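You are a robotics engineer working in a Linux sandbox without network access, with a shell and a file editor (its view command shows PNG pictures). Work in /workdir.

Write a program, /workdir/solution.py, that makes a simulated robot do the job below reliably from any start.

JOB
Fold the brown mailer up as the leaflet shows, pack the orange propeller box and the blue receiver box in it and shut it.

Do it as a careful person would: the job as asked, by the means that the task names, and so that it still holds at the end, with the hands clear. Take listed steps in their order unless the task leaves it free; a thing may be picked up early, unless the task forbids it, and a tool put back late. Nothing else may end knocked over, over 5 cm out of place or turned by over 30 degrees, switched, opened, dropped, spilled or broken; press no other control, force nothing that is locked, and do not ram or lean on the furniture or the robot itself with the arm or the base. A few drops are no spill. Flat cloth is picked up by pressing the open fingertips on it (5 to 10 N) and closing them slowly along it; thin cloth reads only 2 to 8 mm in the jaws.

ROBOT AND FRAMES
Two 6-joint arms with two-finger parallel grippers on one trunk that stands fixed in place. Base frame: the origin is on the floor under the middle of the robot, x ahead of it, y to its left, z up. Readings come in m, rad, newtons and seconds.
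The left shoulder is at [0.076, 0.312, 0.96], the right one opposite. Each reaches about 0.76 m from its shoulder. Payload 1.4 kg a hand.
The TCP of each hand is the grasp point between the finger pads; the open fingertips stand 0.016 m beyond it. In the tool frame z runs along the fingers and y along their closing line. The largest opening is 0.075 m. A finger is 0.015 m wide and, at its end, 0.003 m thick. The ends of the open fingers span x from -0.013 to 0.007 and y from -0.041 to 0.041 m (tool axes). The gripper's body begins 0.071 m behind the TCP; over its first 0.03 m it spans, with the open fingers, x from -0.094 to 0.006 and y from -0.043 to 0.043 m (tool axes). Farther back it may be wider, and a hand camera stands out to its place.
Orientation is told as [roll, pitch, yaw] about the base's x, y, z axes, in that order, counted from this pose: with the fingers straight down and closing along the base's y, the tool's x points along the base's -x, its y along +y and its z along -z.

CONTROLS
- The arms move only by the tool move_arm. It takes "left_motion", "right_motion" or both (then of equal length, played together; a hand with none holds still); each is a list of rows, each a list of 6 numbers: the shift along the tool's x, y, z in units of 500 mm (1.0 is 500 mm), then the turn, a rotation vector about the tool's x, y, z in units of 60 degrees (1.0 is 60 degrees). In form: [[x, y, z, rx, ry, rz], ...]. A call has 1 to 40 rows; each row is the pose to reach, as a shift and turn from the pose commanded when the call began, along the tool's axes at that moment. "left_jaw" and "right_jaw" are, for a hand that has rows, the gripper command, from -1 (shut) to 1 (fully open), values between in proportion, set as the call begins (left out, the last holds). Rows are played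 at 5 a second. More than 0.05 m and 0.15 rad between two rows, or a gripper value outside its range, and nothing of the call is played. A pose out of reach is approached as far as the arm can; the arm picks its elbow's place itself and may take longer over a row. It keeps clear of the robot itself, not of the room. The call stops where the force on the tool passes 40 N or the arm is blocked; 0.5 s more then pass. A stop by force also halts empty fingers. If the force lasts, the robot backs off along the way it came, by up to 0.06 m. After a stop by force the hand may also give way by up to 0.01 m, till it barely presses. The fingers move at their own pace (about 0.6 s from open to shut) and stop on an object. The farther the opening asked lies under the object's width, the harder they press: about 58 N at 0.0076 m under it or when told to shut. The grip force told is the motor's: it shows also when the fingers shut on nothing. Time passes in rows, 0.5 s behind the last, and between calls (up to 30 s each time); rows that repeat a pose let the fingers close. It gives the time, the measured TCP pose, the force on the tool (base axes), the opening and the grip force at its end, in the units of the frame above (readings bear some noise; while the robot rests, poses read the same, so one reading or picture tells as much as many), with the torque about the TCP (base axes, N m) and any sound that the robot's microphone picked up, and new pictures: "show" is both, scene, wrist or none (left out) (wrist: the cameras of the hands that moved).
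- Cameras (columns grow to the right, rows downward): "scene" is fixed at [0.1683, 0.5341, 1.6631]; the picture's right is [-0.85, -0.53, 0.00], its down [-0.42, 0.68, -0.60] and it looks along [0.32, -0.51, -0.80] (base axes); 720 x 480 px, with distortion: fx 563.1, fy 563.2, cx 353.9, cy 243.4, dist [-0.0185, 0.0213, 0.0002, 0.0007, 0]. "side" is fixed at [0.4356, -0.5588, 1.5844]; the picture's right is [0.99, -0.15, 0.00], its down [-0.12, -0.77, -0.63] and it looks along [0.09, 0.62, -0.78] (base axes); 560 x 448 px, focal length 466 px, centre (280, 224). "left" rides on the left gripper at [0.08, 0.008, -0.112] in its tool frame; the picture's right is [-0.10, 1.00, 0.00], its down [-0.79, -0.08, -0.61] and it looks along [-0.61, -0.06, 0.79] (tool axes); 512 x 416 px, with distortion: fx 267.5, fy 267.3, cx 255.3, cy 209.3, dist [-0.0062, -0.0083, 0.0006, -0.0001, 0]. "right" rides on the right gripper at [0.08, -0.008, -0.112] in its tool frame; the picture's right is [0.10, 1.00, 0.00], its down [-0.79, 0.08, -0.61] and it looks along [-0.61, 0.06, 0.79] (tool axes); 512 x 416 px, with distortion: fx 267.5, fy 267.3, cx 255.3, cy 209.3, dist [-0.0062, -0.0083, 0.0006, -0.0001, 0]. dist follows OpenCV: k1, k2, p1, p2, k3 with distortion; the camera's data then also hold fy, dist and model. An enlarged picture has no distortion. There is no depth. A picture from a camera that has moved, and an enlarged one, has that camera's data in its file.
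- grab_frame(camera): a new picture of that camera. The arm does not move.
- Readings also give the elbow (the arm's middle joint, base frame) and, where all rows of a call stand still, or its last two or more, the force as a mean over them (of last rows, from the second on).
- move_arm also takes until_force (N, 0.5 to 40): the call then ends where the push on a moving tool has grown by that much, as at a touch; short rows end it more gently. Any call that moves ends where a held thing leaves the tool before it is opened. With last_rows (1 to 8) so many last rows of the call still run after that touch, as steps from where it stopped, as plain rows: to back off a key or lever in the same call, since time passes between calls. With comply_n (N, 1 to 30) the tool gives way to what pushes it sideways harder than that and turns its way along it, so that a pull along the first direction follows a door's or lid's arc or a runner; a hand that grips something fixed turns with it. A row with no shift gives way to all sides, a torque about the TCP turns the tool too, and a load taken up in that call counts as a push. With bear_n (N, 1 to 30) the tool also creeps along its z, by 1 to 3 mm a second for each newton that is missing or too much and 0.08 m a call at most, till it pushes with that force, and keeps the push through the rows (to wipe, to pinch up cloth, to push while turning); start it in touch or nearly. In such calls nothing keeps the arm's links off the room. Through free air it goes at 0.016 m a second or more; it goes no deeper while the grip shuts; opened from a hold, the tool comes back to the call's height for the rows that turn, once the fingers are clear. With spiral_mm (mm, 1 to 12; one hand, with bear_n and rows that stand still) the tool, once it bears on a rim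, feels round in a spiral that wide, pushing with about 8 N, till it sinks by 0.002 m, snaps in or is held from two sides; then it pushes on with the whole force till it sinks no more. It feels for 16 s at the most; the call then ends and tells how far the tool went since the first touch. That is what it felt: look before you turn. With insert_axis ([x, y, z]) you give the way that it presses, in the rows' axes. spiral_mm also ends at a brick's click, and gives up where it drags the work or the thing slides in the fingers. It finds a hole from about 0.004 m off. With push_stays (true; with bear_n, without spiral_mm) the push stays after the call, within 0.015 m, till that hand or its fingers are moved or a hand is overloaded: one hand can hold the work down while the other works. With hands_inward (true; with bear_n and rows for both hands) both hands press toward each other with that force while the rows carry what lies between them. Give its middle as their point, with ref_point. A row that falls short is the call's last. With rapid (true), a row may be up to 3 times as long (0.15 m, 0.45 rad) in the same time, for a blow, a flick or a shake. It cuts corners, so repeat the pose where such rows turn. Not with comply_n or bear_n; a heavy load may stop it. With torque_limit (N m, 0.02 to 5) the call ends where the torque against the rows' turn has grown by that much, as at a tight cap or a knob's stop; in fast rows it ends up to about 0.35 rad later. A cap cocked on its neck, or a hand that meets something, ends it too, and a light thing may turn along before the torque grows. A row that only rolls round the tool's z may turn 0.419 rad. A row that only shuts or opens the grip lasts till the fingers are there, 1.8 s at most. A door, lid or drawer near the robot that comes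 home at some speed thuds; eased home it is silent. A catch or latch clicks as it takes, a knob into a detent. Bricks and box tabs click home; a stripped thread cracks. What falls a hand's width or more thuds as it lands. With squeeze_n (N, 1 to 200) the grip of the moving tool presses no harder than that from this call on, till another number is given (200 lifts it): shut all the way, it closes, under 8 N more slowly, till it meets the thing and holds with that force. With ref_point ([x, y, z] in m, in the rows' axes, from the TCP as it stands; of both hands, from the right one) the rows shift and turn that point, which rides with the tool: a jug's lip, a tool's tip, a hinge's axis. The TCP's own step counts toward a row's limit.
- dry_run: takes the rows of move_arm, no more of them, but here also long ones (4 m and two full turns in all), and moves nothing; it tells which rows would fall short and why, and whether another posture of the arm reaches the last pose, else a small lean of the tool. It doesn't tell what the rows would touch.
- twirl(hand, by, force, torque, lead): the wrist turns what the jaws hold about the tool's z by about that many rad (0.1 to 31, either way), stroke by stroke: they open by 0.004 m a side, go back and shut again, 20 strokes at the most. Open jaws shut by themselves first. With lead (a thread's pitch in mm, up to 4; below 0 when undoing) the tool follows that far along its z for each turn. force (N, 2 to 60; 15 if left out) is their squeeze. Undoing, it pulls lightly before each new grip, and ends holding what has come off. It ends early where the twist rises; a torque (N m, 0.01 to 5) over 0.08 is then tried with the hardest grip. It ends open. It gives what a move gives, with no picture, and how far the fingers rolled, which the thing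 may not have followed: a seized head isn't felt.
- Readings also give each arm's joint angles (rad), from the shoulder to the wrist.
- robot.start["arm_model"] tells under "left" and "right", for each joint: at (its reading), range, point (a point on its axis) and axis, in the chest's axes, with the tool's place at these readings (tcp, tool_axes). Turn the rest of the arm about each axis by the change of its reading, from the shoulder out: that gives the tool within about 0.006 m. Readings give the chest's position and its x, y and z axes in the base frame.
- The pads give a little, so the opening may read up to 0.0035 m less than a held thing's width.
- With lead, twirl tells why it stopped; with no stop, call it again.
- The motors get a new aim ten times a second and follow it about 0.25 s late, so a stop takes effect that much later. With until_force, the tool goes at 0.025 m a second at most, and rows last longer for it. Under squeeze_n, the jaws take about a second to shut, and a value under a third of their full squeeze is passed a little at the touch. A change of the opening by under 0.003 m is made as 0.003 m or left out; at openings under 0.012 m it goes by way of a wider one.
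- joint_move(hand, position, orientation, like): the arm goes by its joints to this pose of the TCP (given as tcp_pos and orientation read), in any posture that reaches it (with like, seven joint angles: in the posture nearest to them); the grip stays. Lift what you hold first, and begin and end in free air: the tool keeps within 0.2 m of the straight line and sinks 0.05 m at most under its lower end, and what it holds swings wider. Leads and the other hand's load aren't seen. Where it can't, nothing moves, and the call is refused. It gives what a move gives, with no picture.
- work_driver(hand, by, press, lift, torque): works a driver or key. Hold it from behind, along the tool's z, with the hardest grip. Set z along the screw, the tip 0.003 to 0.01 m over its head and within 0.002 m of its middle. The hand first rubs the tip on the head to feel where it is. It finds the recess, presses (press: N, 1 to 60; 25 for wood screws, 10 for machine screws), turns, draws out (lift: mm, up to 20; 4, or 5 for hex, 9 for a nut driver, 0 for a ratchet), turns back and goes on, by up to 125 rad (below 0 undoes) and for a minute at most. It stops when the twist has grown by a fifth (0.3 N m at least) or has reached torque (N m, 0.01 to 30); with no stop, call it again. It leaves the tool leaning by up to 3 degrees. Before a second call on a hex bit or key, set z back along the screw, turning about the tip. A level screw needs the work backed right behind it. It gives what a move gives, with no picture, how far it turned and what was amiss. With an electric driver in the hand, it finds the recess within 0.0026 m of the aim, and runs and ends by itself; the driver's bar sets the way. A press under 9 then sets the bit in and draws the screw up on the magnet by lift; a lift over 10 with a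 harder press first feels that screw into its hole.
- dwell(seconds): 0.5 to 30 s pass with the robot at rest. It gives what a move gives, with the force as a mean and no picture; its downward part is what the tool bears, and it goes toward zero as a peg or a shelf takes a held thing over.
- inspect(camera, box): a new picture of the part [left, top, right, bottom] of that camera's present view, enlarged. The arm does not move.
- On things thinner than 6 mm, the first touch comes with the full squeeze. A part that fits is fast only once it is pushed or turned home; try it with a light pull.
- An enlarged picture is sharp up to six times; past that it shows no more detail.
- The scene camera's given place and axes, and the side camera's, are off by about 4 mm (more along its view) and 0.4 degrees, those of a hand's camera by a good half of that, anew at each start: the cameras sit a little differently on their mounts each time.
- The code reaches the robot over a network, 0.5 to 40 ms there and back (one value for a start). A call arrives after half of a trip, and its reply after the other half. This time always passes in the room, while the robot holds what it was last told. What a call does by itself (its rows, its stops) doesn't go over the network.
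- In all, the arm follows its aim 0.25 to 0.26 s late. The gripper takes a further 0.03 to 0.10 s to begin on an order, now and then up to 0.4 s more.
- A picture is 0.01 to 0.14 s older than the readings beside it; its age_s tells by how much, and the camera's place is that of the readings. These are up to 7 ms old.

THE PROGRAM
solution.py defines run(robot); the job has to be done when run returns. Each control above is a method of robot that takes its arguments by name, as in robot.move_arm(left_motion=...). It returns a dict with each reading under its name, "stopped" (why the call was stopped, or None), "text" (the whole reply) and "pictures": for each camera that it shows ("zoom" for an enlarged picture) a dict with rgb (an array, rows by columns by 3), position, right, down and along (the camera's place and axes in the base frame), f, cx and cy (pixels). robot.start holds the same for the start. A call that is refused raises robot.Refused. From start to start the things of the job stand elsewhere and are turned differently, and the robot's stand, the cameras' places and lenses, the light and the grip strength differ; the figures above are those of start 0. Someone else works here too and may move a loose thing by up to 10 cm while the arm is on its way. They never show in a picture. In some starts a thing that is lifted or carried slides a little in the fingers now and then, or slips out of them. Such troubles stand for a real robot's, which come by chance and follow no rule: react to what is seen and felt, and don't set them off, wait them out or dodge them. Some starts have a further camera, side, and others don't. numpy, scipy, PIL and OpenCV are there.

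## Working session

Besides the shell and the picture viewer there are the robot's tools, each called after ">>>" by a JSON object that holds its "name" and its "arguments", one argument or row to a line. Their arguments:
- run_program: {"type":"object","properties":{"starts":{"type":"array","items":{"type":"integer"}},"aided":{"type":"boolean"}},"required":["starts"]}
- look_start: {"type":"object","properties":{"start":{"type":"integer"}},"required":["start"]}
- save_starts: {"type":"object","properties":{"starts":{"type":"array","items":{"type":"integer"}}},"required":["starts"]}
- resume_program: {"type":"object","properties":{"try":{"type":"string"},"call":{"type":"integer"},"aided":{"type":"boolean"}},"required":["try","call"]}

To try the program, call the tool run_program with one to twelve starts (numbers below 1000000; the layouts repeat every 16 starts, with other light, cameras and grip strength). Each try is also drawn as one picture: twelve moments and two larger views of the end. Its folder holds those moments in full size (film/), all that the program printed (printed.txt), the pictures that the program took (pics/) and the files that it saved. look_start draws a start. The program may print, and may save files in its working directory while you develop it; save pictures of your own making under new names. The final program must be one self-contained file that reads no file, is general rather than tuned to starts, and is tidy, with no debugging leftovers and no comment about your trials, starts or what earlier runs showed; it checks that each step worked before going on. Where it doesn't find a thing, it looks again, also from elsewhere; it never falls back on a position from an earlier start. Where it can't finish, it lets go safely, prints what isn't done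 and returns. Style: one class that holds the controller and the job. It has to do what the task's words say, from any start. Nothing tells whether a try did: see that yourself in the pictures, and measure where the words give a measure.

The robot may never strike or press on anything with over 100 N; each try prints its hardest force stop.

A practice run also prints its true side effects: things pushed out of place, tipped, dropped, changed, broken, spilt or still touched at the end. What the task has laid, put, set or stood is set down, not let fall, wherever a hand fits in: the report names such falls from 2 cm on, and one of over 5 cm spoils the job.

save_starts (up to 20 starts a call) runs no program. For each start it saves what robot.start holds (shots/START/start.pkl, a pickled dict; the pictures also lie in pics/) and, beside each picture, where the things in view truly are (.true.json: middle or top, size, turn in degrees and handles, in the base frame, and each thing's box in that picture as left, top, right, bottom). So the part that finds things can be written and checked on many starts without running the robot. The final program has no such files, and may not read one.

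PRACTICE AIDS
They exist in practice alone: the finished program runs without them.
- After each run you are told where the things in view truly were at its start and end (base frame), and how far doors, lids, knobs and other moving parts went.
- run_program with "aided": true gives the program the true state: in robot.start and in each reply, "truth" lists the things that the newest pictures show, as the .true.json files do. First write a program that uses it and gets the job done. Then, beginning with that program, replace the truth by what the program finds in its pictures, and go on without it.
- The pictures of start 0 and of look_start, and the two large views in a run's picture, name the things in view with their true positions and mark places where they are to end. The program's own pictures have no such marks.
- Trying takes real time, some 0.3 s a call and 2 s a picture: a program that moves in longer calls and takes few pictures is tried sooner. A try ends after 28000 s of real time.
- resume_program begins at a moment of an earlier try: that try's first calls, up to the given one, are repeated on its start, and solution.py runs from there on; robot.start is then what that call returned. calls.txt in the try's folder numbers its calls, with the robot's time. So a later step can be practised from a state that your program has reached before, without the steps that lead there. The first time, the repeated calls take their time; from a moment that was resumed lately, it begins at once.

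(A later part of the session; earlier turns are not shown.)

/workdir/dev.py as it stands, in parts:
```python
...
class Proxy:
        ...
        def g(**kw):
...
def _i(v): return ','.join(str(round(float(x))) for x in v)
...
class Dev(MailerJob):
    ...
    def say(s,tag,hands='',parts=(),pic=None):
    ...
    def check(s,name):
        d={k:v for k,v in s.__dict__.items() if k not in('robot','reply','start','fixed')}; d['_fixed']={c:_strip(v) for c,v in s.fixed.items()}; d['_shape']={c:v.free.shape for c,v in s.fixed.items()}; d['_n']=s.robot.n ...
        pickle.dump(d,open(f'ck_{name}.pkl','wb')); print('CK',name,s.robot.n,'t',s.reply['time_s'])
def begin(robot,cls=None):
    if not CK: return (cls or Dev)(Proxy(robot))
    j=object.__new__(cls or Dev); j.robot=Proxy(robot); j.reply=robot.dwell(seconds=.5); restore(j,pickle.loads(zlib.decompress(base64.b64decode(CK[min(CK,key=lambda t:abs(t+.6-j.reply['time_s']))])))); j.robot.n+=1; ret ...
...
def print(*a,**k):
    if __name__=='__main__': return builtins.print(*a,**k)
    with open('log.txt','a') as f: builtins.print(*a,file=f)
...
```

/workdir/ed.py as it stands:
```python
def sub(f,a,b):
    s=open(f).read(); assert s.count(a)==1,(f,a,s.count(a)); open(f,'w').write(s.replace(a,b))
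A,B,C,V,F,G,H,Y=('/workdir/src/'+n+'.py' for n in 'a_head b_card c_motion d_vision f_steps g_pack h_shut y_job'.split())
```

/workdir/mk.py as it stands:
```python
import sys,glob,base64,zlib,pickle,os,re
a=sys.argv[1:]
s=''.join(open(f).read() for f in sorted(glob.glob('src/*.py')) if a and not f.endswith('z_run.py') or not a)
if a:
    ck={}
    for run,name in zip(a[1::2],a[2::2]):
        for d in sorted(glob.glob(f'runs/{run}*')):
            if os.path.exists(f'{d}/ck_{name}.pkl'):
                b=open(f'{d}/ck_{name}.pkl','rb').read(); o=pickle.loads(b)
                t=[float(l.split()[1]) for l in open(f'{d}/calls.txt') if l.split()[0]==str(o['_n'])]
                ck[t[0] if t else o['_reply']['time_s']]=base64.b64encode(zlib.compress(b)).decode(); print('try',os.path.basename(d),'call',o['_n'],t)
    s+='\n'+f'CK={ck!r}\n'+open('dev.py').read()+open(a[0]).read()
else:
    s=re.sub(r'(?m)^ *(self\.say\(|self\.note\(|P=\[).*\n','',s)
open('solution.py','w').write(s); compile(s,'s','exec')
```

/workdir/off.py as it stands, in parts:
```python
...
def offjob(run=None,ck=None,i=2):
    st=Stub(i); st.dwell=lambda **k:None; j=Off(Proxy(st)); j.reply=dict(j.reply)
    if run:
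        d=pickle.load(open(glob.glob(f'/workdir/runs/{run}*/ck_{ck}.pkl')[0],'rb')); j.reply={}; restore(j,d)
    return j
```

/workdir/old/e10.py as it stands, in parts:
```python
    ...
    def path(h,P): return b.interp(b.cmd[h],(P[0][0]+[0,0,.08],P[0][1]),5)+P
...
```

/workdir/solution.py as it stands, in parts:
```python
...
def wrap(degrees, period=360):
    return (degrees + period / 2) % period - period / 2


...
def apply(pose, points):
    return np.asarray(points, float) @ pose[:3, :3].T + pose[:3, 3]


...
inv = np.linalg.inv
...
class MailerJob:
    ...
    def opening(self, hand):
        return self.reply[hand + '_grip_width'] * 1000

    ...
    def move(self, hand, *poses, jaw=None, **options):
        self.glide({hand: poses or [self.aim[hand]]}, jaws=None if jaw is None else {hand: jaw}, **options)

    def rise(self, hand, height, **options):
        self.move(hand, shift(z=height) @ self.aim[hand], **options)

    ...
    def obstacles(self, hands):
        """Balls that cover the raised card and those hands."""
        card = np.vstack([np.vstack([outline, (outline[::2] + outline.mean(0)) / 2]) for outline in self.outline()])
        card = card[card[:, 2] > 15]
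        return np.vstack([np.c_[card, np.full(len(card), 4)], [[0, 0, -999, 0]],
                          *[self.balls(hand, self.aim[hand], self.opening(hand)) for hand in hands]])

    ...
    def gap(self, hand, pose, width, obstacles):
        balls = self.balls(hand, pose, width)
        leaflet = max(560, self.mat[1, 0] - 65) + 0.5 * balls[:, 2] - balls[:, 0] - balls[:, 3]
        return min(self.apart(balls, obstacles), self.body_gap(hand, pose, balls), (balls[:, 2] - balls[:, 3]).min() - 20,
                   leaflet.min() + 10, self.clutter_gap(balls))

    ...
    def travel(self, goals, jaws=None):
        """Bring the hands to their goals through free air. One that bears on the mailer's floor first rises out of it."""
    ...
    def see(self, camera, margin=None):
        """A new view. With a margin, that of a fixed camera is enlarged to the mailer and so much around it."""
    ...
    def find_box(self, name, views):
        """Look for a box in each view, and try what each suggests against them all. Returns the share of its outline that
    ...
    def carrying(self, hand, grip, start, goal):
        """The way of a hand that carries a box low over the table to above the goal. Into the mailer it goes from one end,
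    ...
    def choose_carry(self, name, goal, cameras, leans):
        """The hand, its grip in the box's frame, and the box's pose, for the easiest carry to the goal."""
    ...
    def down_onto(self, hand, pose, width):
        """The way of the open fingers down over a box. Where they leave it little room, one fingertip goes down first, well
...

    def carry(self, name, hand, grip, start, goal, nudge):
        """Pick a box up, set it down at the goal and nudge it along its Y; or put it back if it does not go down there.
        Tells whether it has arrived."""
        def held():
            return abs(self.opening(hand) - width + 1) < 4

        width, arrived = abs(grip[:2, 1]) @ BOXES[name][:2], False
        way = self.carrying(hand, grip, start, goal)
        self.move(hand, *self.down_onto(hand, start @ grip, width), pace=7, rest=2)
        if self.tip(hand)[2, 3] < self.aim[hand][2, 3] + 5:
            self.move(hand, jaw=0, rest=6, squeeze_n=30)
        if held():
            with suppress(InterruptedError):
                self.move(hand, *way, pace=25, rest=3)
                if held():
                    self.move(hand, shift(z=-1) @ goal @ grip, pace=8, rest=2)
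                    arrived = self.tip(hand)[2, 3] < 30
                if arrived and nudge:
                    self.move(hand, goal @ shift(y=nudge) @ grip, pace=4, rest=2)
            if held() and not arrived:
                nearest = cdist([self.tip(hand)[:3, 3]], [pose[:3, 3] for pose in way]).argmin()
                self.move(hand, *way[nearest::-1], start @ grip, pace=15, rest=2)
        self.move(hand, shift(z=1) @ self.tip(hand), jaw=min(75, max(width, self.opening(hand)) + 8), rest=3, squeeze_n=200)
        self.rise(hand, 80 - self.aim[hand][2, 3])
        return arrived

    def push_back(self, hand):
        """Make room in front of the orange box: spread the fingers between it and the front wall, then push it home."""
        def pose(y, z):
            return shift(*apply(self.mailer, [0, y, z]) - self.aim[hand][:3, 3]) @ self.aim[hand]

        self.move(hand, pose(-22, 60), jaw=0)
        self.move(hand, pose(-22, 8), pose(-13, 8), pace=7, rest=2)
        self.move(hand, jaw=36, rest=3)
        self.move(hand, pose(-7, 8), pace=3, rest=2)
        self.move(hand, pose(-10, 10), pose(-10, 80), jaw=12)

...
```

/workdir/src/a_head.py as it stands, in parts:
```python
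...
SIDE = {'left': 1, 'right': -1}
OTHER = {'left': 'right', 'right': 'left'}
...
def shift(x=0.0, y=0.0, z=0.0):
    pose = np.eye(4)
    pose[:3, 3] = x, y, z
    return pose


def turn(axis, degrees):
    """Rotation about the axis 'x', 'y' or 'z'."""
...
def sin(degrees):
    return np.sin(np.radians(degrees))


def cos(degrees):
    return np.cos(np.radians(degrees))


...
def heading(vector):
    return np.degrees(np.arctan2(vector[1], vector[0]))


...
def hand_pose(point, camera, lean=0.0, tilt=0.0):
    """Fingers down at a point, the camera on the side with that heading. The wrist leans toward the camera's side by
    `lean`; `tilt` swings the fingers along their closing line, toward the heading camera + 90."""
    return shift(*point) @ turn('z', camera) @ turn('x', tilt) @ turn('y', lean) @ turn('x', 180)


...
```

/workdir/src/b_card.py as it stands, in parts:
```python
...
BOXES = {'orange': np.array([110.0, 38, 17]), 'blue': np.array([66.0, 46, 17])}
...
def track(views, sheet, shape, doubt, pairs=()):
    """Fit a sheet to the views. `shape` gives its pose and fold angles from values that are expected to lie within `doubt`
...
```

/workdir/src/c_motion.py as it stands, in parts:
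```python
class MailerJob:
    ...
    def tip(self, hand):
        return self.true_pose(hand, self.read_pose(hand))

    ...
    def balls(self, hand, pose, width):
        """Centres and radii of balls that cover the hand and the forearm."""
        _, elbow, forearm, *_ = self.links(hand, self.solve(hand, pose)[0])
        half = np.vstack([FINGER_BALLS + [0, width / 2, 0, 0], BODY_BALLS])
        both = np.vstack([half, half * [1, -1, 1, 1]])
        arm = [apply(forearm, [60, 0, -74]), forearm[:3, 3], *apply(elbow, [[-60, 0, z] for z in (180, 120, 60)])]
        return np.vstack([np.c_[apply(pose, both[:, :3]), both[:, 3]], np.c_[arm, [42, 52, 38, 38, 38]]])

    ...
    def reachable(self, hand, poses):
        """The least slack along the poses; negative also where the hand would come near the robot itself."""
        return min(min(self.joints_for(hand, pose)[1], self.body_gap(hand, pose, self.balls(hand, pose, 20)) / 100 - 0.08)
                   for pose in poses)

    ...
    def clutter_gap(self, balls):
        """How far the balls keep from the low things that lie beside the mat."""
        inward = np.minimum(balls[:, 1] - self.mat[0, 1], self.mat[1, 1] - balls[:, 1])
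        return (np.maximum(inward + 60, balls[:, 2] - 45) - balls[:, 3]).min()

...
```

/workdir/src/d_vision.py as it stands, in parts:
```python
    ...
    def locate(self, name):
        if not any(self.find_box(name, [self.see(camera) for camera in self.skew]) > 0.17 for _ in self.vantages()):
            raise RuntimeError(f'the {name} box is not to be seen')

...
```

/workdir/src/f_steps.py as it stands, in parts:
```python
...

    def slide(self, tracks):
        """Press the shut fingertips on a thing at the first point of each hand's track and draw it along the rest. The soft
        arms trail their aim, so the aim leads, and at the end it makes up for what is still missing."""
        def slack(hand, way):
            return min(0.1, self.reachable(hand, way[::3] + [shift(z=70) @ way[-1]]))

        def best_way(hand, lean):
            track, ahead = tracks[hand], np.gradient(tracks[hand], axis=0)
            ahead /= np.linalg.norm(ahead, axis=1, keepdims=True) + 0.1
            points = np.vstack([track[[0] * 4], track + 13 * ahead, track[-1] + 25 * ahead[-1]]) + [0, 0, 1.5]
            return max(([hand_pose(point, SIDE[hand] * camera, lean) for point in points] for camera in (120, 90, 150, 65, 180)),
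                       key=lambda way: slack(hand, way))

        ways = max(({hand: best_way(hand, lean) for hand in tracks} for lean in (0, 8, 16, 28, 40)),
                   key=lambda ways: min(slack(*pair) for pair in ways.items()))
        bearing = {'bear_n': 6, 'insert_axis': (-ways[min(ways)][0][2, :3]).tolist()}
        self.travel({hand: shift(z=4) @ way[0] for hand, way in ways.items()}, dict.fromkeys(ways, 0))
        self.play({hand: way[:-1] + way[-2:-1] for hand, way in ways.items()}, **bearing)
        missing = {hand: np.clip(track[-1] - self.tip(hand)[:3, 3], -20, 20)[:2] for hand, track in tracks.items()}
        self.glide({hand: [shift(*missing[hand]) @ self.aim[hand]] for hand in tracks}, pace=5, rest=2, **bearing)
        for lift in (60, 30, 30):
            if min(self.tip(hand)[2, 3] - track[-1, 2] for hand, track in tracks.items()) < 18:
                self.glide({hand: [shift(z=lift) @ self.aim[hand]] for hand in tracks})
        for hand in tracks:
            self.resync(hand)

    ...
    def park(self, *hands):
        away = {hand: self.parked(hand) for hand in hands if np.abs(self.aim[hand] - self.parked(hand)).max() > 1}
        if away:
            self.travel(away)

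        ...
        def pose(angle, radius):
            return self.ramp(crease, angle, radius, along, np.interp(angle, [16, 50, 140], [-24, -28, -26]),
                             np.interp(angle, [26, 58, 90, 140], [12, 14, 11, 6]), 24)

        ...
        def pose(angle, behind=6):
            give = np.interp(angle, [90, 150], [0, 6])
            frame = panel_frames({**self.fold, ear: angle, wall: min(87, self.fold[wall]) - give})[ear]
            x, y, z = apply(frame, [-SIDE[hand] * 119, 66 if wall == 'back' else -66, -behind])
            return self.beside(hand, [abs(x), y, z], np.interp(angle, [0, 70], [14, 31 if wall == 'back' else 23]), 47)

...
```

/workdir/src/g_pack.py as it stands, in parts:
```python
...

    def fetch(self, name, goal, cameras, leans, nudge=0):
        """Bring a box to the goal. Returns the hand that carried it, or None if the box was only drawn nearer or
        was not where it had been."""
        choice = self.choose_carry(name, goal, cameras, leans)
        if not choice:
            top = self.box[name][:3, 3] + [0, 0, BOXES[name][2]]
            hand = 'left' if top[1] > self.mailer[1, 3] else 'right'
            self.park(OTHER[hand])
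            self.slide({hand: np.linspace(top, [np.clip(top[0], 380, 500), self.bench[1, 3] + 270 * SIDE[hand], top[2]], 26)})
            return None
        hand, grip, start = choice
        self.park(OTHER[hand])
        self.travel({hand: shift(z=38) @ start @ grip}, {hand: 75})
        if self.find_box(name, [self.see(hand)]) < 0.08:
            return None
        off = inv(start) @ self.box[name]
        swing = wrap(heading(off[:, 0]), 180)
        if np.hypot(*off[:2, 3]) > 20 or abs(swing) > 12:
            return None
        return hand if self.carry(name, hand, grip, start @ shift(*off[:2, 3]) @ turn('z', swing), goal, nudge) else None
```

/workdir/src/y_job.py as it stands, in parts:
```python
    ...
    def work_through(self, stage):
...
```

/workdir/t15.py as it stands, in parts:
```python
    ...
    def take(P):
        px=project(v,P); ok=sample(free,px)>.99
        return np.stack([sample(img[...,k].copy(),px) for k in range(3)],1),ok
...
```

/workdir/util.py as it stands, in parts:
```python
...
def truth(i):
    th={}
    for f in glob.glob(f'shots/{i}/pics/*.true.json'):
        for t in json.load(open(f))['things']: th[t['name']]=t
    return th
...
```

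View /workdir/v/a.png

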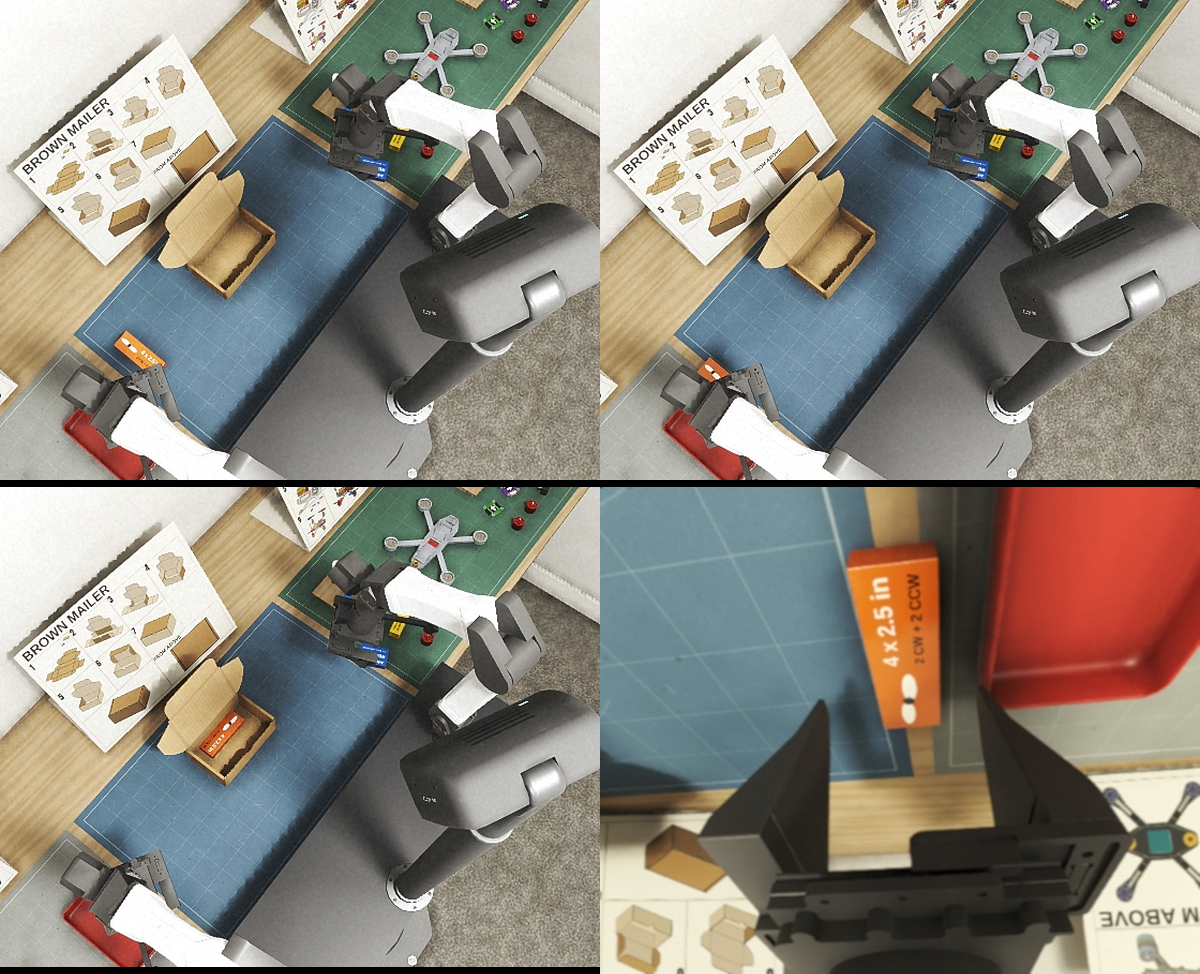

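```bash
cd /workdir && cat > /tmp/e.py <<'EOF'
from ed import *
sub(F,'''            return min(0.1, self.reachable(hand, way[::3] + [shift(z=70) @ way[-1]]))
''','''            gap = min(self.clutter_gap(self.balls(hand, shift(z=-pose[2, 3]) @ pose, 0)) for pose in way[::3])
            return min(0.1, gap / 200, self.reachable(hand, way[::3] + [shift(z=70) @ way[-1]]))
''')
sub(F,"np.vstack([track[[0] * 4], track","np.vstack([track[[0] * settle], track")
sub(F,"def slide(self, tracks):","def slide(self, tracks, settle=4):")
sub(G,'''    def fetch(self, name, goal, cameras, leans, nudge=0):''','''    def draw_nearer(self, name):
        """Slide a box a little way toward the side of the mailer, where it is easier to take."""
        top = self.box[name][:3, 3] + [0, 0, BOXES[name][2]]
        hand = 'left' if top[1] > self.mailer[1, 3] else 'right'
        way = [np.clip(top[0], 380, 500), self.bench[1, 3] + 250 * SIDE[hand], top[2]] - top
        self.park(OTHER[hand])
        self.slide({hand: np.linspace(top, top + way * self.LEN / max(self.LEN, np.linalg.norm(way)), 20)}, self.SETTLE)

    def fetch(self, name, goal, cameras, leans, nudge=0):''')
sub(G,'''            top = self.box[name][:3, 3] + [0, 0, BOXES[name][2]]
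            hand = 'left' if top[1] > self.mailer[1, 3] else 'right'
            self.park(OTHER[hand])
            self.slide({hand: np.linspace(top, [np.clip(top[0], 380, 500), self.bench[1, 3] + 270 * SIDE[hand], top[2]], 26)})
            return None
''','''            return self.draw_nearer(name)
''')
EOF
PYTHONPATH=. python /tmp/e.py; cat > x3.py <<'EOF'
def run(robot):
    class D(Dev):
        LEN=70; SETTLE=4
        def play(s,paths,jaws=None,**o):
            Dev.play(s,paths,jaws,**o)
            if 'bear_n' in o:
                for h in paths:
                    T=paths[h][0]; print('   lean %.0f cam %.0f z %.1f e %s F %s'%(np.degrees(np.arccos(-T[2,2])),heading(T[:,0]),s.tip(h)[2,3],_i((s.tip(h)-s.aim[h])[:3,3]),_i(s.reply[h+'_force'])))
    j=begin(robot,D); j.VERB=0; j.QUIET=1; j.work_through(j.prepare); j.check('prepare')
    K={'orange':'orange propeller box','blue':'blue receiver box'}
    j.SETTLE=(4,14)[int(robot.start['pictures']['scene']['rgb'][0,0,0])%1]
    for name in ('orange','blue'):
        for k in range(2):
            j.locate(name); a=dict(j.robot.truth[K[name]]); j.SETTLE=SET
            j.draw_nearer(name); j.locate(name); b=j.robot.truth[K[name]]
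            print(name,_i(np.array(a['centre'][:2])*1000),'moved',_i((np.array(b['centre'])-a['centre'])*1000),'turn',b['yaw']-a['yaw'],'tilt',b['tilt'])
SET=14
EOF
python mk.py x3.py; cat lg.sh sm.sh
```

```text
# lg.sh run_startN [from-ck] [to-ck]
for d in /workdir/runs/$1*; do echo "== $(basename $d)"; if [ -n "$2" ] && grep -q "CK $2" $d/log.txt; then sed -n "/CK $2/,/CK ${3:-zzz}/p" $d/log.txt; else sed -n "1,/CK ${3:-zzz}/p" $d/log.txt; fi | sed "s/left /L/g; s/right /R/g; s/'//g" | cut -c1-150; done
# sm.sh run : short summary of the notable log lines
for d in /workdir/runs/$1*; do echo "== $(basename $d) $(grep '^CK' $d/log.txt | awk '{printf "%s ", $3}')"; grep -E "INTERR|WARN|STOP|FAR|NOTE|DRY|UNFIN|Trace" $d/log.txt | grep -v "left the tool" | cut -c1-170; tail -1 $d/log.txt | tr -d "'{}" | tr ',' '\n' | awk -F: '{if ($2<87||$2>93) printf "%s:%s ",$1,$2}'; grep '^{.*blue' $d/log.txt | tail -1; done
```

>>> {"name": "run_program", "arguments": {
  "starts": [126,110,123],
  "aided": true
}}

```text
start 126: the program ran to its end; ended at 228 s after 119 calls; force stops 0; side effects: none; picture: runs/101_start126/film.png
truly, at the start (base frame, m): brown mailer middle [0.47, -0.167, 0.741], turned -105.0 degrees; orange propeller box middle [0.652, 0.103, 0.748], turned 27.0 degrees; brown mailer inside top [0.474, -0.168, 0.742], turned -105.0 degrees; blue receiver box middle [0.472, -0.34, 0.75], turned 26.0 degrees; arm middle [0.456, 0.555, 0.763], turned -140.0 degrees; scrap tray middle [0.519, 0.345, 0.755], turned -90.0 degrees; quadcopter motor middle [0.384, -0.57, 0.754], turned 30.0 degrees; gold thumb nut middle [0.509, 0.546, 0.768], turned -90.0 degrees; quadcopter motor middle [0.384, -0.635, 0.754], turned -50.0 degrees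; top deck middle [0.509, 0.6, 0.766], turned -90.0 degrees; arm middle [0.456, 0.645, 0.763], turned 140.0 degrees; carbon bottom plate middle [0.509, 0.6, 0.754], turned -90.0 degrees; yellow flight battery middle [0.459, -0.565, 0.75], turned -78.0 degrees; arm middle [0.562, 0.555, 0.763], turned -40.0 degrees; gold thumb nut middle [0.509, 0.654, 0.768], turned -90.0 degrees; brown mailer right inner wall middle [0.426, -0.336, 0.741], turned to -0.0 degrees (shut 90.0, open 0.0)
truly, at the end (base frame, m): brown mailer middle [0.47, -0.165, 0.741], turned -105.0 degrees; orange propeller box middle [0.557, 0.181, 0.748], turned 12.0 degrees; brown mailer inside top [0.474, -0.166, 0.742], turned -105.0 degrees; blue receiver box middle [0.472, -0.338, 0.75], turned 26.0 degrees; brown mailer right front ear middle [0.368, -0.247, 0.741], turned to -0.0 degrees (shut 90.0, open 0.0); brown mailer right inner wall middle [0.426, -0.335, 0.741], turned to -0.0 degrees (shut 90.0, open 0.0); brown mailer right wall top middle [0.433, -0.306, 0.741], turned to 0.0 degrees (shut 90.0, open 0.0); brown mailer right outer wall middle [0.441, -0.276, 0.741], turned to -0.0 degrees (shut 90.0, open 0.0); brown mailer front wall middle [0.394, -0.145, 0.741], turned to -0.0 degrees (shut 90.0, open 0.0); scrap tray middle [0.519, 0.345, 0.755], turned -90.0 degrees; brown mailer right back ear middle [0.519, -0.287, 0.741], turned to 0.5 degrees (shut 90.0, open 0.0); arm middle [0.456, 0.555, 0.763], turned -140.0 degrees; quadcopter motor middle [0.384, -0.57, 0.754], turned 30.0 degrees; yellow flight battery middle [0.459, -0.565, 0.75], turned -78.0 degrees; brown mailer back wall middle [0.547, -0.185, 0.741], turned to 0.0 degrees (shut 90.0, open 0.0); gold thumb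 nut middle [0.509, 0.546, 0.768], turned -90.0 degrees
truly, parts that move: brown mailer right inner wall turns from 90 (shut) to 0 (open) degrees: -0 at the start, -0.1 to -0 on the way, -0 at the end; brown mailer right front ear turns from 90 (shut) to 0 (open) degrees: -0 at the start, -0 to -0 on the way, -0 at the end; brown mailer right wall top turns from 90 (shut) to 0 (open) degrees: 0 at the start, 0 to 0.1 on the way, 0 at the end; brown mailer right outer wall turns from 90 (shut) to 0 (open) degrees: -0 at the start, -0.1 to -0 on the way, -0 at the end; brown mailer front wall turns from 90 (shut) to 0 (open) degrees: -0 at the start, -0 to -0 on the way, -0 at the end; brown mailer right back ear turns from 90 (shut) to 0 (open) degrees: 0.5 at the start, 0.3 to 0.5 on the way, 0.5 at the end; brown mailer back wall turns from 90 (shut) to 0 (open) degrees: 0 at the start, 0 to 0.2 on the way, 0 at the end; brown mailer left inner wall turns from 90 (shut) to 0 (open) degrees: 0 at the start, 0 to 0 on the way, 0 at the end

start 110: the program ran to its end; ended at 233 s after 118 calls; force stops 0; side effects: none; picture: runs/101_start110/film.png
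truly, at the start (base frame, m): brown mailer middle [0.47, -0.167, 0.741], turned -105.0 degrees; orange propeller box middle [0.652, 0.103, 0.748], turned 27.0 degrees; brown mailer inside top [0.474, -0.168, 0.742], turned -105.0 degrees; blue receiver box middle [0.472, -0.34, 0.75], turned 26.0 degrees; quadcopter motor middle [0.384, -0.57, 0.754], turned 30.0 degrees; quadcopter motor middle [0.384, -0.635, 0.754], turned -50.0 degrees; yellow flight battery middle [0.459, -0.565, 0.75], turned -78.0 degrees; arm middle [0.456, 0.555, 0.763], turned -140.0 degrees; scrap tray middle [0.519, 0.345, 0.755], turned -90.0 degrees; orange propeller middle [0.539, -0.565, 0.768], turned -95.0 degrees; gold thumb nut middle [0.509, 0.546, 0.768], turned -90.0 degrees; top deck middle [0.509, 0.6, 0.766], turned -90.0 degrees; brown mailer right inner wall middle [0.426, -0.336, 0.741], turned to -0.0 degrees (shut 90.0, open 0.0); arm middle [0.456, 0.645, 0.763], turned 140.0 degrees; carbon bottom plate middle [0.509, 0.6, 0.754], turned -90.0 degrees; blue propeller middle [0.594, -0.565, 0.768], turned -92.0 degrees
truly, at the end (base frame, m): brown mailer middle [0.47, -0.166, 0.741], turned -105.0 degrees; orange propeller box middle [0.636, 0.105, 0.748], turned 28.0 degrees; brown mailer inside top [0.474, -0.167, 0.742], turned -105.0 degrees; blue receiver box middle [0.472, -0.339, 0.75], turned 26.0 degrees; brown mailer right front ear middle [0.368, -0.248, 0.741], turned to -0.0 degrees (shut 90.0, open 0.0); brown mailer right inner wall middle [0.426, -0.336, 0.741], turned to -0.1 degrees (shut 90.0, open 0.0); brown mailer right wall top middle [0.433, -0.307, 0.741], turned to 0.1 degrees (shut 90.0, open 0.0); brown mailer right outer wall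 middle [0.441, -0.277, 0.741], turned to -0.0 degrees (shut 90.0, open 0.0); brown mailer front wall middle [0.394, -0.146, 0.741], turned to -0.0 degrees (shut 90.0, open 0.0); scrap tray middle [0.519, 0.345, 0.755], turned -90.0 degrees; brown mailer right back ear middle [0.519, -0.288, 0.741], turned to 0.7 degrees (shut 90.0, open 0.0); arm middle [0.456, 0.555, 0.763], turned -140.0 degrees; quadcopter motor middle [0.384, -0.57, 0.754], turned 30.0 degrees; yellow flight battery middle [0.459, -0.565, 0.75], turned -78.0 degrees; gold thumb nut middle [0.509, 0.546, 0.768], turned -90.0 degrees; brown mailer back wall middle [0.547, -0.186, 0.741], turned to 0.0 degrees (shut 90.0, open 0.0)
truly, parts that move: brown mailer right inner wall turns from 90 (shut) to 0 (open) degrees: -0 at the start, -0.1 to -0 on the way, -0.1 at the end; brown mailer right front ear turns from 90 (shut) to 0 (open) degrees: -0 at the start, -0 to -0 on the way, -0 at the end; brown mailer right wall top turns from 90 (shut) to 0 (open) degrees: 0 at the start, 0 to 0.1 on the way, 0.1 at the end; brown mailer right outer wall turns from 90 (shut) to 0 (open) degrees: -0 at the start, -0.1 to -0 on the way, -0 at the end; brown mailer front wall turns from 90 (shut) to 0 (open) degrees: -0 at the start, -0 to -0 on the way, -0 at the end; brown mailer right back ear turns from 90 (shut) to 0 (open) degrees: 0.5 at the start, 0.3 to 0.7 on the way, 0.7 at the end; brown mailer back wall turns from 90 (shut) to 0 (open) degrees: 0 at the start, 0 to 0.2 on the way, 0 at the end; brown mailer left inner wall turns from 90 (shut) to 0 (open) degrees: 0 at the start, 0 to 0 on the way, 0 at the end

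start 123: the program ran to its end; ended at 212 s after 117 calls; force stops 0; side effects: none; picture: runs/101_start123/film.png
truly, at the start (base frame, m): brown mailer middle [0.299, -0.056, 0.741], turned -106.0 degrees; orange propeller box middle [0.447, 0.141, 0.748], turned 97.0 degrees; brown mailer inside top [0.303, -0.057, 0.742], turned -106.0 degrees; blue receiver box middle [0.309, -0.406, 0.748], turned 24.0 degrees; brown mailer right inner wall middle [0.252, -0.225, 0.741], turned to -0.0 degrees (shut 90.0, open 0.0); brown mailer right wall top middle [0.26, -0.196, 0.741], turned to -0.0 degrees (shut 90.0, open 0.0); brown mailer right back ear middle [0.346, -0.179, 0.741], turned to 0.0 degrees (shut 90.0, open 0.0); brown mailer right outer wall middle [0.269, -0.166, 0.741], turned to -0.0 degrees (shut 90.0, open 0.0); brown mailer right lid wing middle [0.426, -0.194, 0.741], turned to 0.0 degrees (shut 90.0, open 0.0); brown mailer right front ear middle [0.196, -0.137, 0.741], turned to -0.0 degrees (shut 90.0, open 0.0); scrap tray middle [0.369, 0.395, 0.755], turned -90.0 degrees; brown mailer back wall middle [0.376, -0.077, 0.741], turned to -0.0 degrees (shut 90.0, open 0.0); brown mailer lid middle [0.451, -0.098, 0.741], turned to -0.0 degrees (shut 90.0, open 0.0); arm middle [0.306, 0.605, 0.763], turned -140.0 degrees; gold thumb nut middle [0.359, 0.596, 0.768], turned -90.0 degrees; brown mailer front wall middle [0.223, -0.035, 0.741], turned to 0.0 degrees (shut 90.0, open 0.0)
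truly, at the end (base frame, m): brown mailer middle [0.299, -0.056, 0.741], turned -106.0 degrees; orange propeller box middle [0.447, 0.207, 0.748], turned 96.0 degrees; brown mailer inside top [0.303, -0.057, 0.742], turned -106.0 degrees; blue receiver box middle [0.377, -0.291, 0.748], turned 23.0 degrees; scrap tray middle [0.369, 0.395, 0.755], turned -90.0 degrees; brown mailer right inner wall middle [0.252, -0.225, 0.741], turned to -0.0 degrees (shut 90.0, open 0.0); brown mailer right wall top middle [0.26, -0.196, 0.741], turned to -0.0 degrees (shut 90.0, open 0.0); brown mailer right back ear middle [0.346, -0.179, 0.741], turned to 0.0 degrees (shut 90.0, open 0.0); brown mailer right outer wall middle [0.269, -0.166, 0.741], turned to -0.0 degrees (shut 90.0, open 0.0); yellow flight battery middle [0.309, -0.515, 0.75], turned -78.0 degrees; orange propeller middle [0.389, -0.515, 0.768], turned -95.0 degrees; quadcopter motor middle [0.234, -0.52, 0.754], turned 30.0 degrees; brown mailer right lid wing middle [0.426, -0.194, 0.741], turned to 0.0 degrees (shut 90.0, open 0.0); blue propeller middle [0.444, -0.515, 0.768], turned -92.0 degrees; brown mailer left inner wall middle [0.346, 0.113, 0.741], turned to -0.0 degrees (shut 90.0, open 0.0); brown mailer right front ear middle [0.196, -0.137, 0.741], turned to -0.0 degrees (shut 90.0, open 0.0)
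truly, parts that move: brown mailer right inner wall turns from 90 (shut) to 0 (open) degrees: -0 at the start, -0 to -0 on the way, -0 at the end; brown mailer right wall top turns from 90 (shut) to 0 (open) degrees: -0 at the start, -0 to -0 on the way, -0 at the end; brown mailer right back ear turns from 90 (shut) to 0 (open) degrees: 0 at the start, 0 to 0 on the way, 0 at the end; brown mailer right outer wall turns from 90 (shut) to 0 (open) degrees: -0 at the start, -0 to -0 on the way, -0 at the end; brown mailer right lid wing turns from 90 (shut) to 0 (open) degrees: 0 at the start, 0 to 0 on the way, 0 at the end; brown mailer right front ear turns from 90 (shut) to 0 (open) degrees: -0 at the start, -0 to -0 on the way, -0 at the end; brown mailer back wall turns from 90 (shut) to 0 (open) degrees: -0 at the start, -0 to -0 on the way, -0 at the end; brown mailer lid turns from 90 (shut) to 0 (open) degrees: -0 at the start, -0 to -0 on the way, -0 at the end
```

```bash
cd /workdir && cp final_100.py solution.py; for d in runs/101_*; do echo == $d; grep -v " box " $d/log.txt; cat $d/printed.txt; done
```

```text
== runs/101_start110
sights 27 worst ['ri27', 'le60', 'le61']
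CK prepare 54 t 108.2
FAR 62 left [ 22.2  -7.4 -14. ] [ 3. -0.  5.]
   lean 40 cam 150 z 4.5 e 22,-7,-14 F 3,0,5
FAR 63 left [ 28.8  -9.3 -15.2] [0. 0. 8.]
   lean 40 cam 150 z 3.3 e 29,-9,-15 F 0,0,8
FAR 64 left [  1.1  -1.5 -40.2] [ 1. -1. -1.]
orange 652,103 moved -4,1,0 turn 0.0 tilt 0
   lean 40 cam 120 z 4.7 e 13,-4,-14 F -1,0,3
   lean 40 cam 120 z 4.2 e 13,-4,-14 F -3,2,8
FAR 80 left [ -0.6   0.7 -26.3] [ 0.  0. -1.]
orange 648,104 moved -12,1,0 turn 1.0 tilt 0
   lean 0 cam -120 z 19.0 e 0,-8,1 F 0,-2,6
   lean 0 cam -120 z 19.0 e 0,-8,1 F -1,-1,6
blue 472,-340 moved 0,0,0 turn 0.0 tilt 0
   lean 0 cam -120 z 19.0 e 0,-7,1 F 0,-2,8
   lean 0 cam -120 z 18.8 e -1,-7,0 F -2,-2,9
blue 472,-340 moved 0,1,0 turn 0.0 tilt 0
== runs/101_start123
sights 26 worst ['le64', 'le65', 'le66']
CK prepare 53 t 91.4
   lean 0 cam 120 z 17.8 e 0,-7,-1 F 0,-3,9
   lean 0 cam 120 z 17.7 e 0,-3,-1 F -1,0,6
orange 447,141 moved 1,69,0 turn 0.0 tilt 0
   lean 0 cam 120 z 17.8 e 0,10,-1 F -1,2,8
   lean 0 cam 120 z 17.8 e -1,10,-1 F -1,4,6
orange 448,210 moved -1,-3,0 turn -1.0 tilt 0
   lean 0 cam -90 z 18.5 e -5,-11,0 F -2,-2,7
   lean 0 cam -90 z 18.5 e -4,-11,0 F 0,-2,8
blue 309,-406 moved 36,58,0 turn 0.0 tilt 0
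   lean 0 cam -120 z 18.5 e -8,-12,0 F -4,-1,5
   lean 0 cam -120 z 18.4 e -9,-12,0 F 0,-2,6
blue 345,-348 moved 32,57,0 turn -1.0 tilt 0
== runs/101_start126
sights 25 worst ['le61', 'le61', 'ri61']
CK prepare 54 t 99.1
FAR 62 left [ 17.4  -6.1 -15.5] [ 1. -1.  7.]
   lean 40 cam 120 z 3.0 e 17,-6,-16 F 1,-1,7
FAR 63 left [ 22.4  -8.  -15.5] [-0.  0.  7.]
   lean 40 cam 120 z 3.0 e 22,-8,-15 F 0,0,7
FAR 64 left [  1.7  -3.  -32.4] [ 1.  1. -1.]
orange 652,103 moved -23,17,11 turn 14.0 tilt 90
FAR 78 left [ 44.2 -16.7 -17.5] [ 7. -3.  5.]
   lean 28 cam 150 z 1.0 e 44,-17,-17 F 7,-3,5
FAR 79 left [ 49.2 -20.5 -18.4] [ 7. -5.  8.]
   lean 28 cam 150 z 0.1 e 49,-21,-18 F 7,-5,8
FAR 80 left [  0.1  -1.4 -48.1] [ 0. -0. -2.]
FAR 81 left [  1.5  -1.4 -49. ] [ 1. -0. -0.]
orange 629,120 moved -72,61,-11 turn -29.0 tilt 180
   lean 0 cam -120 z 18.8 e -1,-7,0 F -2,-2,7
   lean 0 cam -120 z 18.8 e -1,-7,0 F 0,-1,8
blue 472,-340 moved 0,0,0 turn 0.0 tilt 0
   lean 0 cam -120 z 18.8 e -1,-8,0 F 1,-3,7
   lean 0 cam -120 z 18.6 e -2,-8,0 F -2,-2,7
blue 472,-340 moved 0,2,0 turn 0.0 tilt 0
```

```bash
cd /workdir && cat > t19.py <<'EOF'
exec(open('rp.py').read())
j=offjob(i=14); j.mat=np.array([[350.,-436],[762,236]])
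for name,(x,y,yaw) in (('14',(652,103,27)),('15',(656,296,65)),('0',(571,349,17)),('2',(579,179,143))):
  print(name)
  for along in (0,20,35,45):
    o=[]
    for lean in (5,15,28,38,44):
        best=-9
        for s in (0,180):
          for tilt in (0,):
            T=shift(x,y)@turn('z',yaw+s)@hand_pose([along,0,6],0,lean,tilt); best=max(best,j.reachable('left',[T,shift(z=45)@T]))
        o.append('%d: %.2f'%(lean,best))
    print('  ',along,*o)
EOF
python t19.py; grep -n "^def box_panels" -A12 src/b_card.py; python - <<'EOF'
import sys; sys.path.insert(0,'/workdir')
from util import *
for i in range(16):
    t={}
    for k in (i,i+16,208+i,224+i):
        try: t.update(truth(k))
        except: pass
    m=t['scrap tray']['centre'] if 'scrap tray' in t else [0,0]
    print(i,'matc',round(m[0]*1000+37),round(m[1]*1000-445),[(round(t[k]['centre'][0]*1000),round(t[k]['centre'][1]*1000),t[k]['yaw']) for k in('orange propeller box','blue receiver box')])
EOF
```

```text
14
   0 5: -1.39 15: -1.36 28: -0.66 38: -0.18 44: 0.08
   20 5: -1.64 15: -1.12 28: -0.46 38: -0.00 44: 0.25
   35 5: -1.49 15: -0.95 28: -0.32 38: 0.12 44: 0.36
   45 5: -1.37 15: -0.85 28: -0.23 38: 0.20 44: 0.43
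15
   0 5: -1.01 15: -1.00 28: -0.62 38: -0.38 44: -0.25
   20 5: -1.15 15: -0.87 28: -0.53 38: -0.32 44: -0.20
   35 5: -1.07 15: -0.79 28: -0.47 38: -0.28 44: -0.18
   45 5: -1.00 15: -0.73 28: -0.44 38: -0.25 44: -0.16
0
   0 5: -0.15 15: 0.50 28: 1.13 38: 1.27 44: 1.16
   20 5: 0.14 15: 0.75 28: 1.18 38: 1.18 44: 1.06
   35 5: 0.36 15: 0.80 28: 1.22 38: 1.10 44: 0.99
   45 5: 0.49 15: 0.83 28: 1.24 38: 1.05 44: 0.94
2
   0 5: -0.44 15: 0.20 28: 0.96 38: 1.20 44: 1.19
   20 5: -0.15 15: 0.46 28: 1.07 38: 1.23 44: 1.18
   35 5: 0.06 15: 0.65 28: 1.10 38: 1.22 44: 1.16
   45 5: 0.19 15: 0.73 28: 1.13 38: 1.22 44: 1.12
26:def box_panels(size):
27-    """A small box as a sheet of the same kind: its top, with four sides to be folded down."""
28-    x, y, height = size / [2, 2, 1] - CARD / 2
29-    panels = {'top': (None, 0, 0, [(x, -y), (x, y), (-x, y), (-x, -y)])}
30-    for away, near, half in ((0, x, y), (90, y, x), (180, x, y), (270, y, x)):
31-        side = [(near, -half, 0), (near + height, -half, 0), (near + height, half, 0), (near, half, 0)]
32-        panels[away] = ('top', near, away, apply(turn('z', away), side)[:, :2])
33-    return panels
34-
35-
36-def make_sheet(panels):
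37-    """A foldable sheet: its creases, a map of its panels at 1 mm, and close-set points along their outlines."""
38-    creases = {name: turn('z', away) @ shift(distance) for name, (_, distance, away, _) in panels.items()}
0 matc 606 50 [(571, 349, -163.0), (527, -270, 140.0)]
1 matc 37 -445 [(477, 256, -166.0), (359, -350, -15.0)]
2 matc 506 -100 [(579, 179, 143.0), (530, -328, -76.0)]
3 matc 406 50 [(519, 227, 118.0), (320, -282, 29.0)]
4 matc 506 -50 [(525, 203, 83.0), (522, -341, 143.0)]
5 matc 456 0 [(423, 302, -111.0), (594, -220, -137.0)]
6 matc 37 -445 [(375, 277, 63.0), (571, -301, -44.0)]
7 matc 406 0 [(365, 201, -11.0), (405, -323, 58.0)]
8 matc 37 -445 [(323, 196, 96.0), (336, -420, 20.0)]
9 matc 37 -445 [(339, 97, -4.0), (401, -369, 176.0)]
10 matc 556 50 [(538, 252, 76.0), (565, -236, -60.0)]
11 matc 406 -50 [(447, 141, 97.0), (309, -406, 24.0)]
12 matc 37 -445 [(373, 308, 120.0), (541, -143, -100.0)]
13 matc 37 -445 [(356, 140, -14.0), (310, -366, 97.0)]
14 matc 556 -100 [(652, 103, 27.0), (472, -340, 26.0)]
15 matc 556 0 [(656, 296, -115.0), (520, -239, 134.0)]
```

```bash
cd /workdir && cat > t19.py <<'EOF'
exec(open('rp.py').read())
j=offjob(i=14)
for x,y in ((652,103),(656,296),(700,200),(620,0)):
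  print(x,y)
  for lean in (15,28,38,44):
    print('  lean',lean,*['%d:%5.2f'%(c,j.reachable('left',[shift(z=z)@hand_pose([x+20*cos(c),y+20*sin(c),6],c,lean) for z in(0,40)])) for c in range(105,256,15)])
EOF
python t19.py
```

```text
652 103
  lean 15 105:-1.23 120:-1.07 135:-0.96 150:-0.89 165:-0.88 180:-0.92 195:-1.01 210:-1.14 225:-1.31 240:-1.51 255:-1.72
  lean 28 105:-0.73 120:-0.37 135:-0.11 150: 0.04 165: 0.07 180:-0.02 195:-0.21 210:-0.52 225:-0.92 240:-1.39 255:-1.89
  lean 38 105:-0.38 120: 0.12 135: 0.47 150: 0.66 165: 0.70 180: 0.59 195: 0.33 210:-0.09 225:-0.66 240:-1.35 255:-2.08
  lean 44 105:-0.20 120: 0.38 135: 0.78 150: 0.99 165: 1.04 180: 0.92 195: 0.62 210: 0.14 225:-0.52 240:-1.34 255:-2.22
656 296
  lean 15 105:-0.97 120:-0.79 135:-0.63 150:-0.52 165:-0.44 180:-0.42 195:-0.45 210:-0.52 225:-0.64 240:-0.80 255:-0.98
  lean 28 105:-0.79 120:-0.36 135: 0.00 150: 0.27 165: 0.43 180: 0.48 195: 0.42 210: 0.26 225:-0.01 240:-0.38 255:-0.82
  lean 38 105:-0.70 120:-0.07 135: 0.44 150: 0.80 165: 1.01 180: 1.08 195: 1.01 210: 0.79 225: 0.41 240:-0.10 255:-0.74
  lean 44 105:-0.67 120: 0.08 135: 0.67 150: 1.06 165: 1.11 180: 1.13 195: 1.11 210: 1.06 225: 0.65 240: 0.05 255:-0.71
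700 200
  lean 15 105:-1.77 120:-1.59 135:-1.44 150:-1.34 165:-1.29 180:-1.30 195:-1.36 210:-1.47 225:-1.62 240:-1.81 255:-2.02
  lean 28 105:-1.41 120:-0.98 135:-0.64 150:-0.42 165:-0.31 180:-0.32 195:-0.45 210:-0.70 225:-1.05 240:-1.50 255:-2.00
  lean 38 105:-1.17 120:-0.56 135:-0.09 150: 0.21 165: 0.36 180: 0.34 195: 0.17 210:-0.16 225:-0.66 240:-1.30 255:-2.04
  lean 44 105:-1.05 120:-0.33 135: 0.21 150: 0.55 165: 0.71 180: 0.69 195: 0.50 210: 0.12 225:-0.44 240:-1.20 255:-2.09
620 0
  lean 15 105:-1.32 120:-1.19 135:-1.10 150:-1.07 165:-1.09 180:-1.16 195:-1.29 210:-1.45 225:-1.64 240:-1.86 255:-2.07
  lean 28 105:-0.67 120:-0.37 135:-0.18 150:-0.10 165:-0.15 180:-0.31 195:-0.58 210:-0.96 225:-1.42 240:-1.92 255:-2.43
  lean 38 105:-0.21 120: 0.20 135: 0.45 150: 0.55 165: 0.49 180: 0.28 195:-0.10 210:-0.63 225:-1.29 240:-2.03 255:-2.76
  lean 44 105: 0.04 120: 0.50 135: 0.78 150: 0.89 165: 0.83 180: 0.59 195: 0.17 210:-0.45 225:-1.24 240:-2.12 255:-2.99
```

```bash
cd /workdir && cat > /tmp/e.py <<'EOF'
from ed import *
sub(F,"np.vstack([track[[0] * settle], track","np.vstack([track[[0] * 4], track")
sub(F,"def slide(self, tracks, settle=4):","def slide(self, tracks):")
s=open(G).read(); i=s.index("    def draw_nearer(")
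s=s[:i]+'''    def approach(self, name, hand, grip, start):
        """Bring the open hand over a box and measure it again. Returns its pose, or None if it is not where it had been."""
        self.park(OTHER[hand])
        self.travel({hand: shift(z=38) @ start @ grip}, {hand: 75})
        found = self.find_box(name, [self.see(hand)])
        off = inv(start) @ self.box[name]
        swing = wrap(heading(off[:, 0]), 180)
        if found > 0.08 and np.hypot(*off[:2, 3]) < 20 and abs(swing) < 12:
            return start @ shift(*off[:2, 3]) @ turn('z', swing)
        return None

    def draw_nearer(self, name):
        """Draw a box a little way toward the side of the mailer, where it is easier to take: between the fingers, though they
        be askew to it, or where they have no room, under a fingertip."""
        def feasible(pose):
            poses = [pose, shift(z=45) @ pose, shift(*way) @ pose]
            return self.reachable(hand, poses) > 0.1 and min(self.gap(hand, shift(z=25) @ end, 75, card) for end in poses) > 0 \\
                and self.clutter_gap(self.balls(hand, pose, 75)) > 0

        top, card = self.box[name][:3, 3] + [0, 0, BOXES[name][2]], self.obstacles([])
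        hand = 'left' if top[1] > self.mailer[1, 3] else 'right'
        way = [np.clip(top[0], 380, 500), self.bench[1, 3] + 250 * SIDE[hand], top[2]] - top
        way *= 90 / max(90, np.linalg.norm(way))
        for skew, lean, end in product((0, 12, -12, 22, -22, 30, -30), (15, 28, 38), (0, 180)):
            grip, start = hand_pose([BOXES[name][0] / 8, 0, 7], skew, lean), self.box[name] @ turn('z', end)
            if feasible(start @ grip):
                start = self.approach(name, hand, grip, start)
                if start is not None and self.grasp(hand, [start @ grip]):
                    self.move(hand, shift(*way) @ start @ grip, pace=12, rest=2)
                return self.release(hand, 75)
        self.park(OTHER[hand])
        self.slide({hand: np.linspace(top, top + way, 20)})

    def fetch(self, name, goal, cameras, leans, nudge=0):
        """Bring a box to the goal. Returns the hand that carried it, or None if it has not arrived."""
        choice = self.choose_carry(name, goal, cameras, leans)
        if not choice:
            return self.draw_nearer(name)
        hand, grip, start = choice
        start = self.approach(name, hand, grip, start)
        if start is None:
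            return None
        width = abs(grip[:2, 1]) @ BOXES[name][:2]
        blocked = not self.grasp(hand, self.down_onto(hand, start @ grip, width))
        arrived = not blocked and self.carry(name, hand, grip, start, goal, nudge)
        self.release(hand, max(width, self.opening(hand)) + 8)
        if blocked:
            self.draw_nearer(name)
        return hand if arrived else None
'''
i=s.index("    def carry("); k=s.index("    def push_back(")
s=s[:i]+'''    def grasp(self, hand, way):
        """Lower the open fingers along a way and shut them, unless they have come down on something. Tells which."""
        self.move(hand, *way, pace=7, rest=2)
        free = self.tip(hand)[2, 3] < self.aim[hand][2, 3] + 5
        if free:
            self.move(hand, jaw=0, rest=6, squeeze_n=30)
        return free

    def release(self, hand, width):
        self.move(hand, shift(z=1) @ self.tip(hand), jaw=min(75, width), rest=3, squeeze_n=200)
        self.rise(hand, 80 - self.aim[hand][2, 3])

    def carry(self, name, hand, grip, start, goal, nudge):
        """Carry a grasped box, set it down at the goal and nudge it along its Y; or take it back if it does not go down
        there. Tells whether it has arrived."""
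        def held():
            return np.abs(self.opening(hand) - BOXES[name] + 1).min() < 4

        way, arrived = self.carrying(hand, grip, start, goal), False
        self.say('gripped '+name,hand[0],(),(apply(inv(self.mailer),start[:3,3]),130))
        if held():
            with suppress(InterruptedError):
                self.move(hand, *way, pace=25, rest=3)
                self.say('over '+name,hand[0],(),((0,0,50),130))
                if held():
                    self.move(hand, shift(z=-1) @ goal @ grip, pace=8, rest=2)
                    arrived = self.tip(hand)[2, 3] < 30
                if arrived and nudge:
                    self.move(hand, goal @ shift(y=nudge) @ grip, pace=4, rest=2)
            self.say('down '+name,hand[0],(),((0,0,50),130))
        if held() and not arrived:
            nearest = cdist([self.tip(hand)[:3, 3]], [pose[:3, 3] for pose in way]).argmin()
            self.move(hand, *way[nearest::-1], start @ grip, pace=15, rest=2)
        return arrived

'''+s[k:]
open(G,'w').write(s)
EOF
PYTHONPATH=. python /tmp/e.py; python mk.py; python lint.py; cp final_100.py solution.py
cat > t19.py <<'EOF'
exec(open('rp.py').read())
for run,ck,name,pos in (('101_start126','prepare','orange',(652,103,27)),('091_start*','roll_sides','orange',(656,296,65))):
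    j=offjob(run,ck); print(j.mat.ravel(),j.bench[:2,3])
    if ck!='prepare': j.mat=np.array([[350.,-336],[762,336]])
    j.box[name]=shift(*pos[:2])@turn('z',pos[2])
    j.approach=lambda n,h,g,s:print(h,'cam',round(heading((s@g)[:,0])),'lean',round(np.degrees(np.arccos(-g[2,2]))),'skew',round(heading(g[:,0])))
    j.release=lambda *a:None; j.slide=lambda t:print('slide')
    t=time.time(); j.draw_nearer(name); print(time.time()-t)
EOF
python t19.py
```

```text
unused def __init__
[ 324. -420.  736.  252.] [405. -84.]
left cam -165 lean 38 skew -12
0.030769824981689453
[ 262. -428.  690.  244.] [405. -90.]
left cam -137 lean 38 skew -22
0.05086040496826172
```

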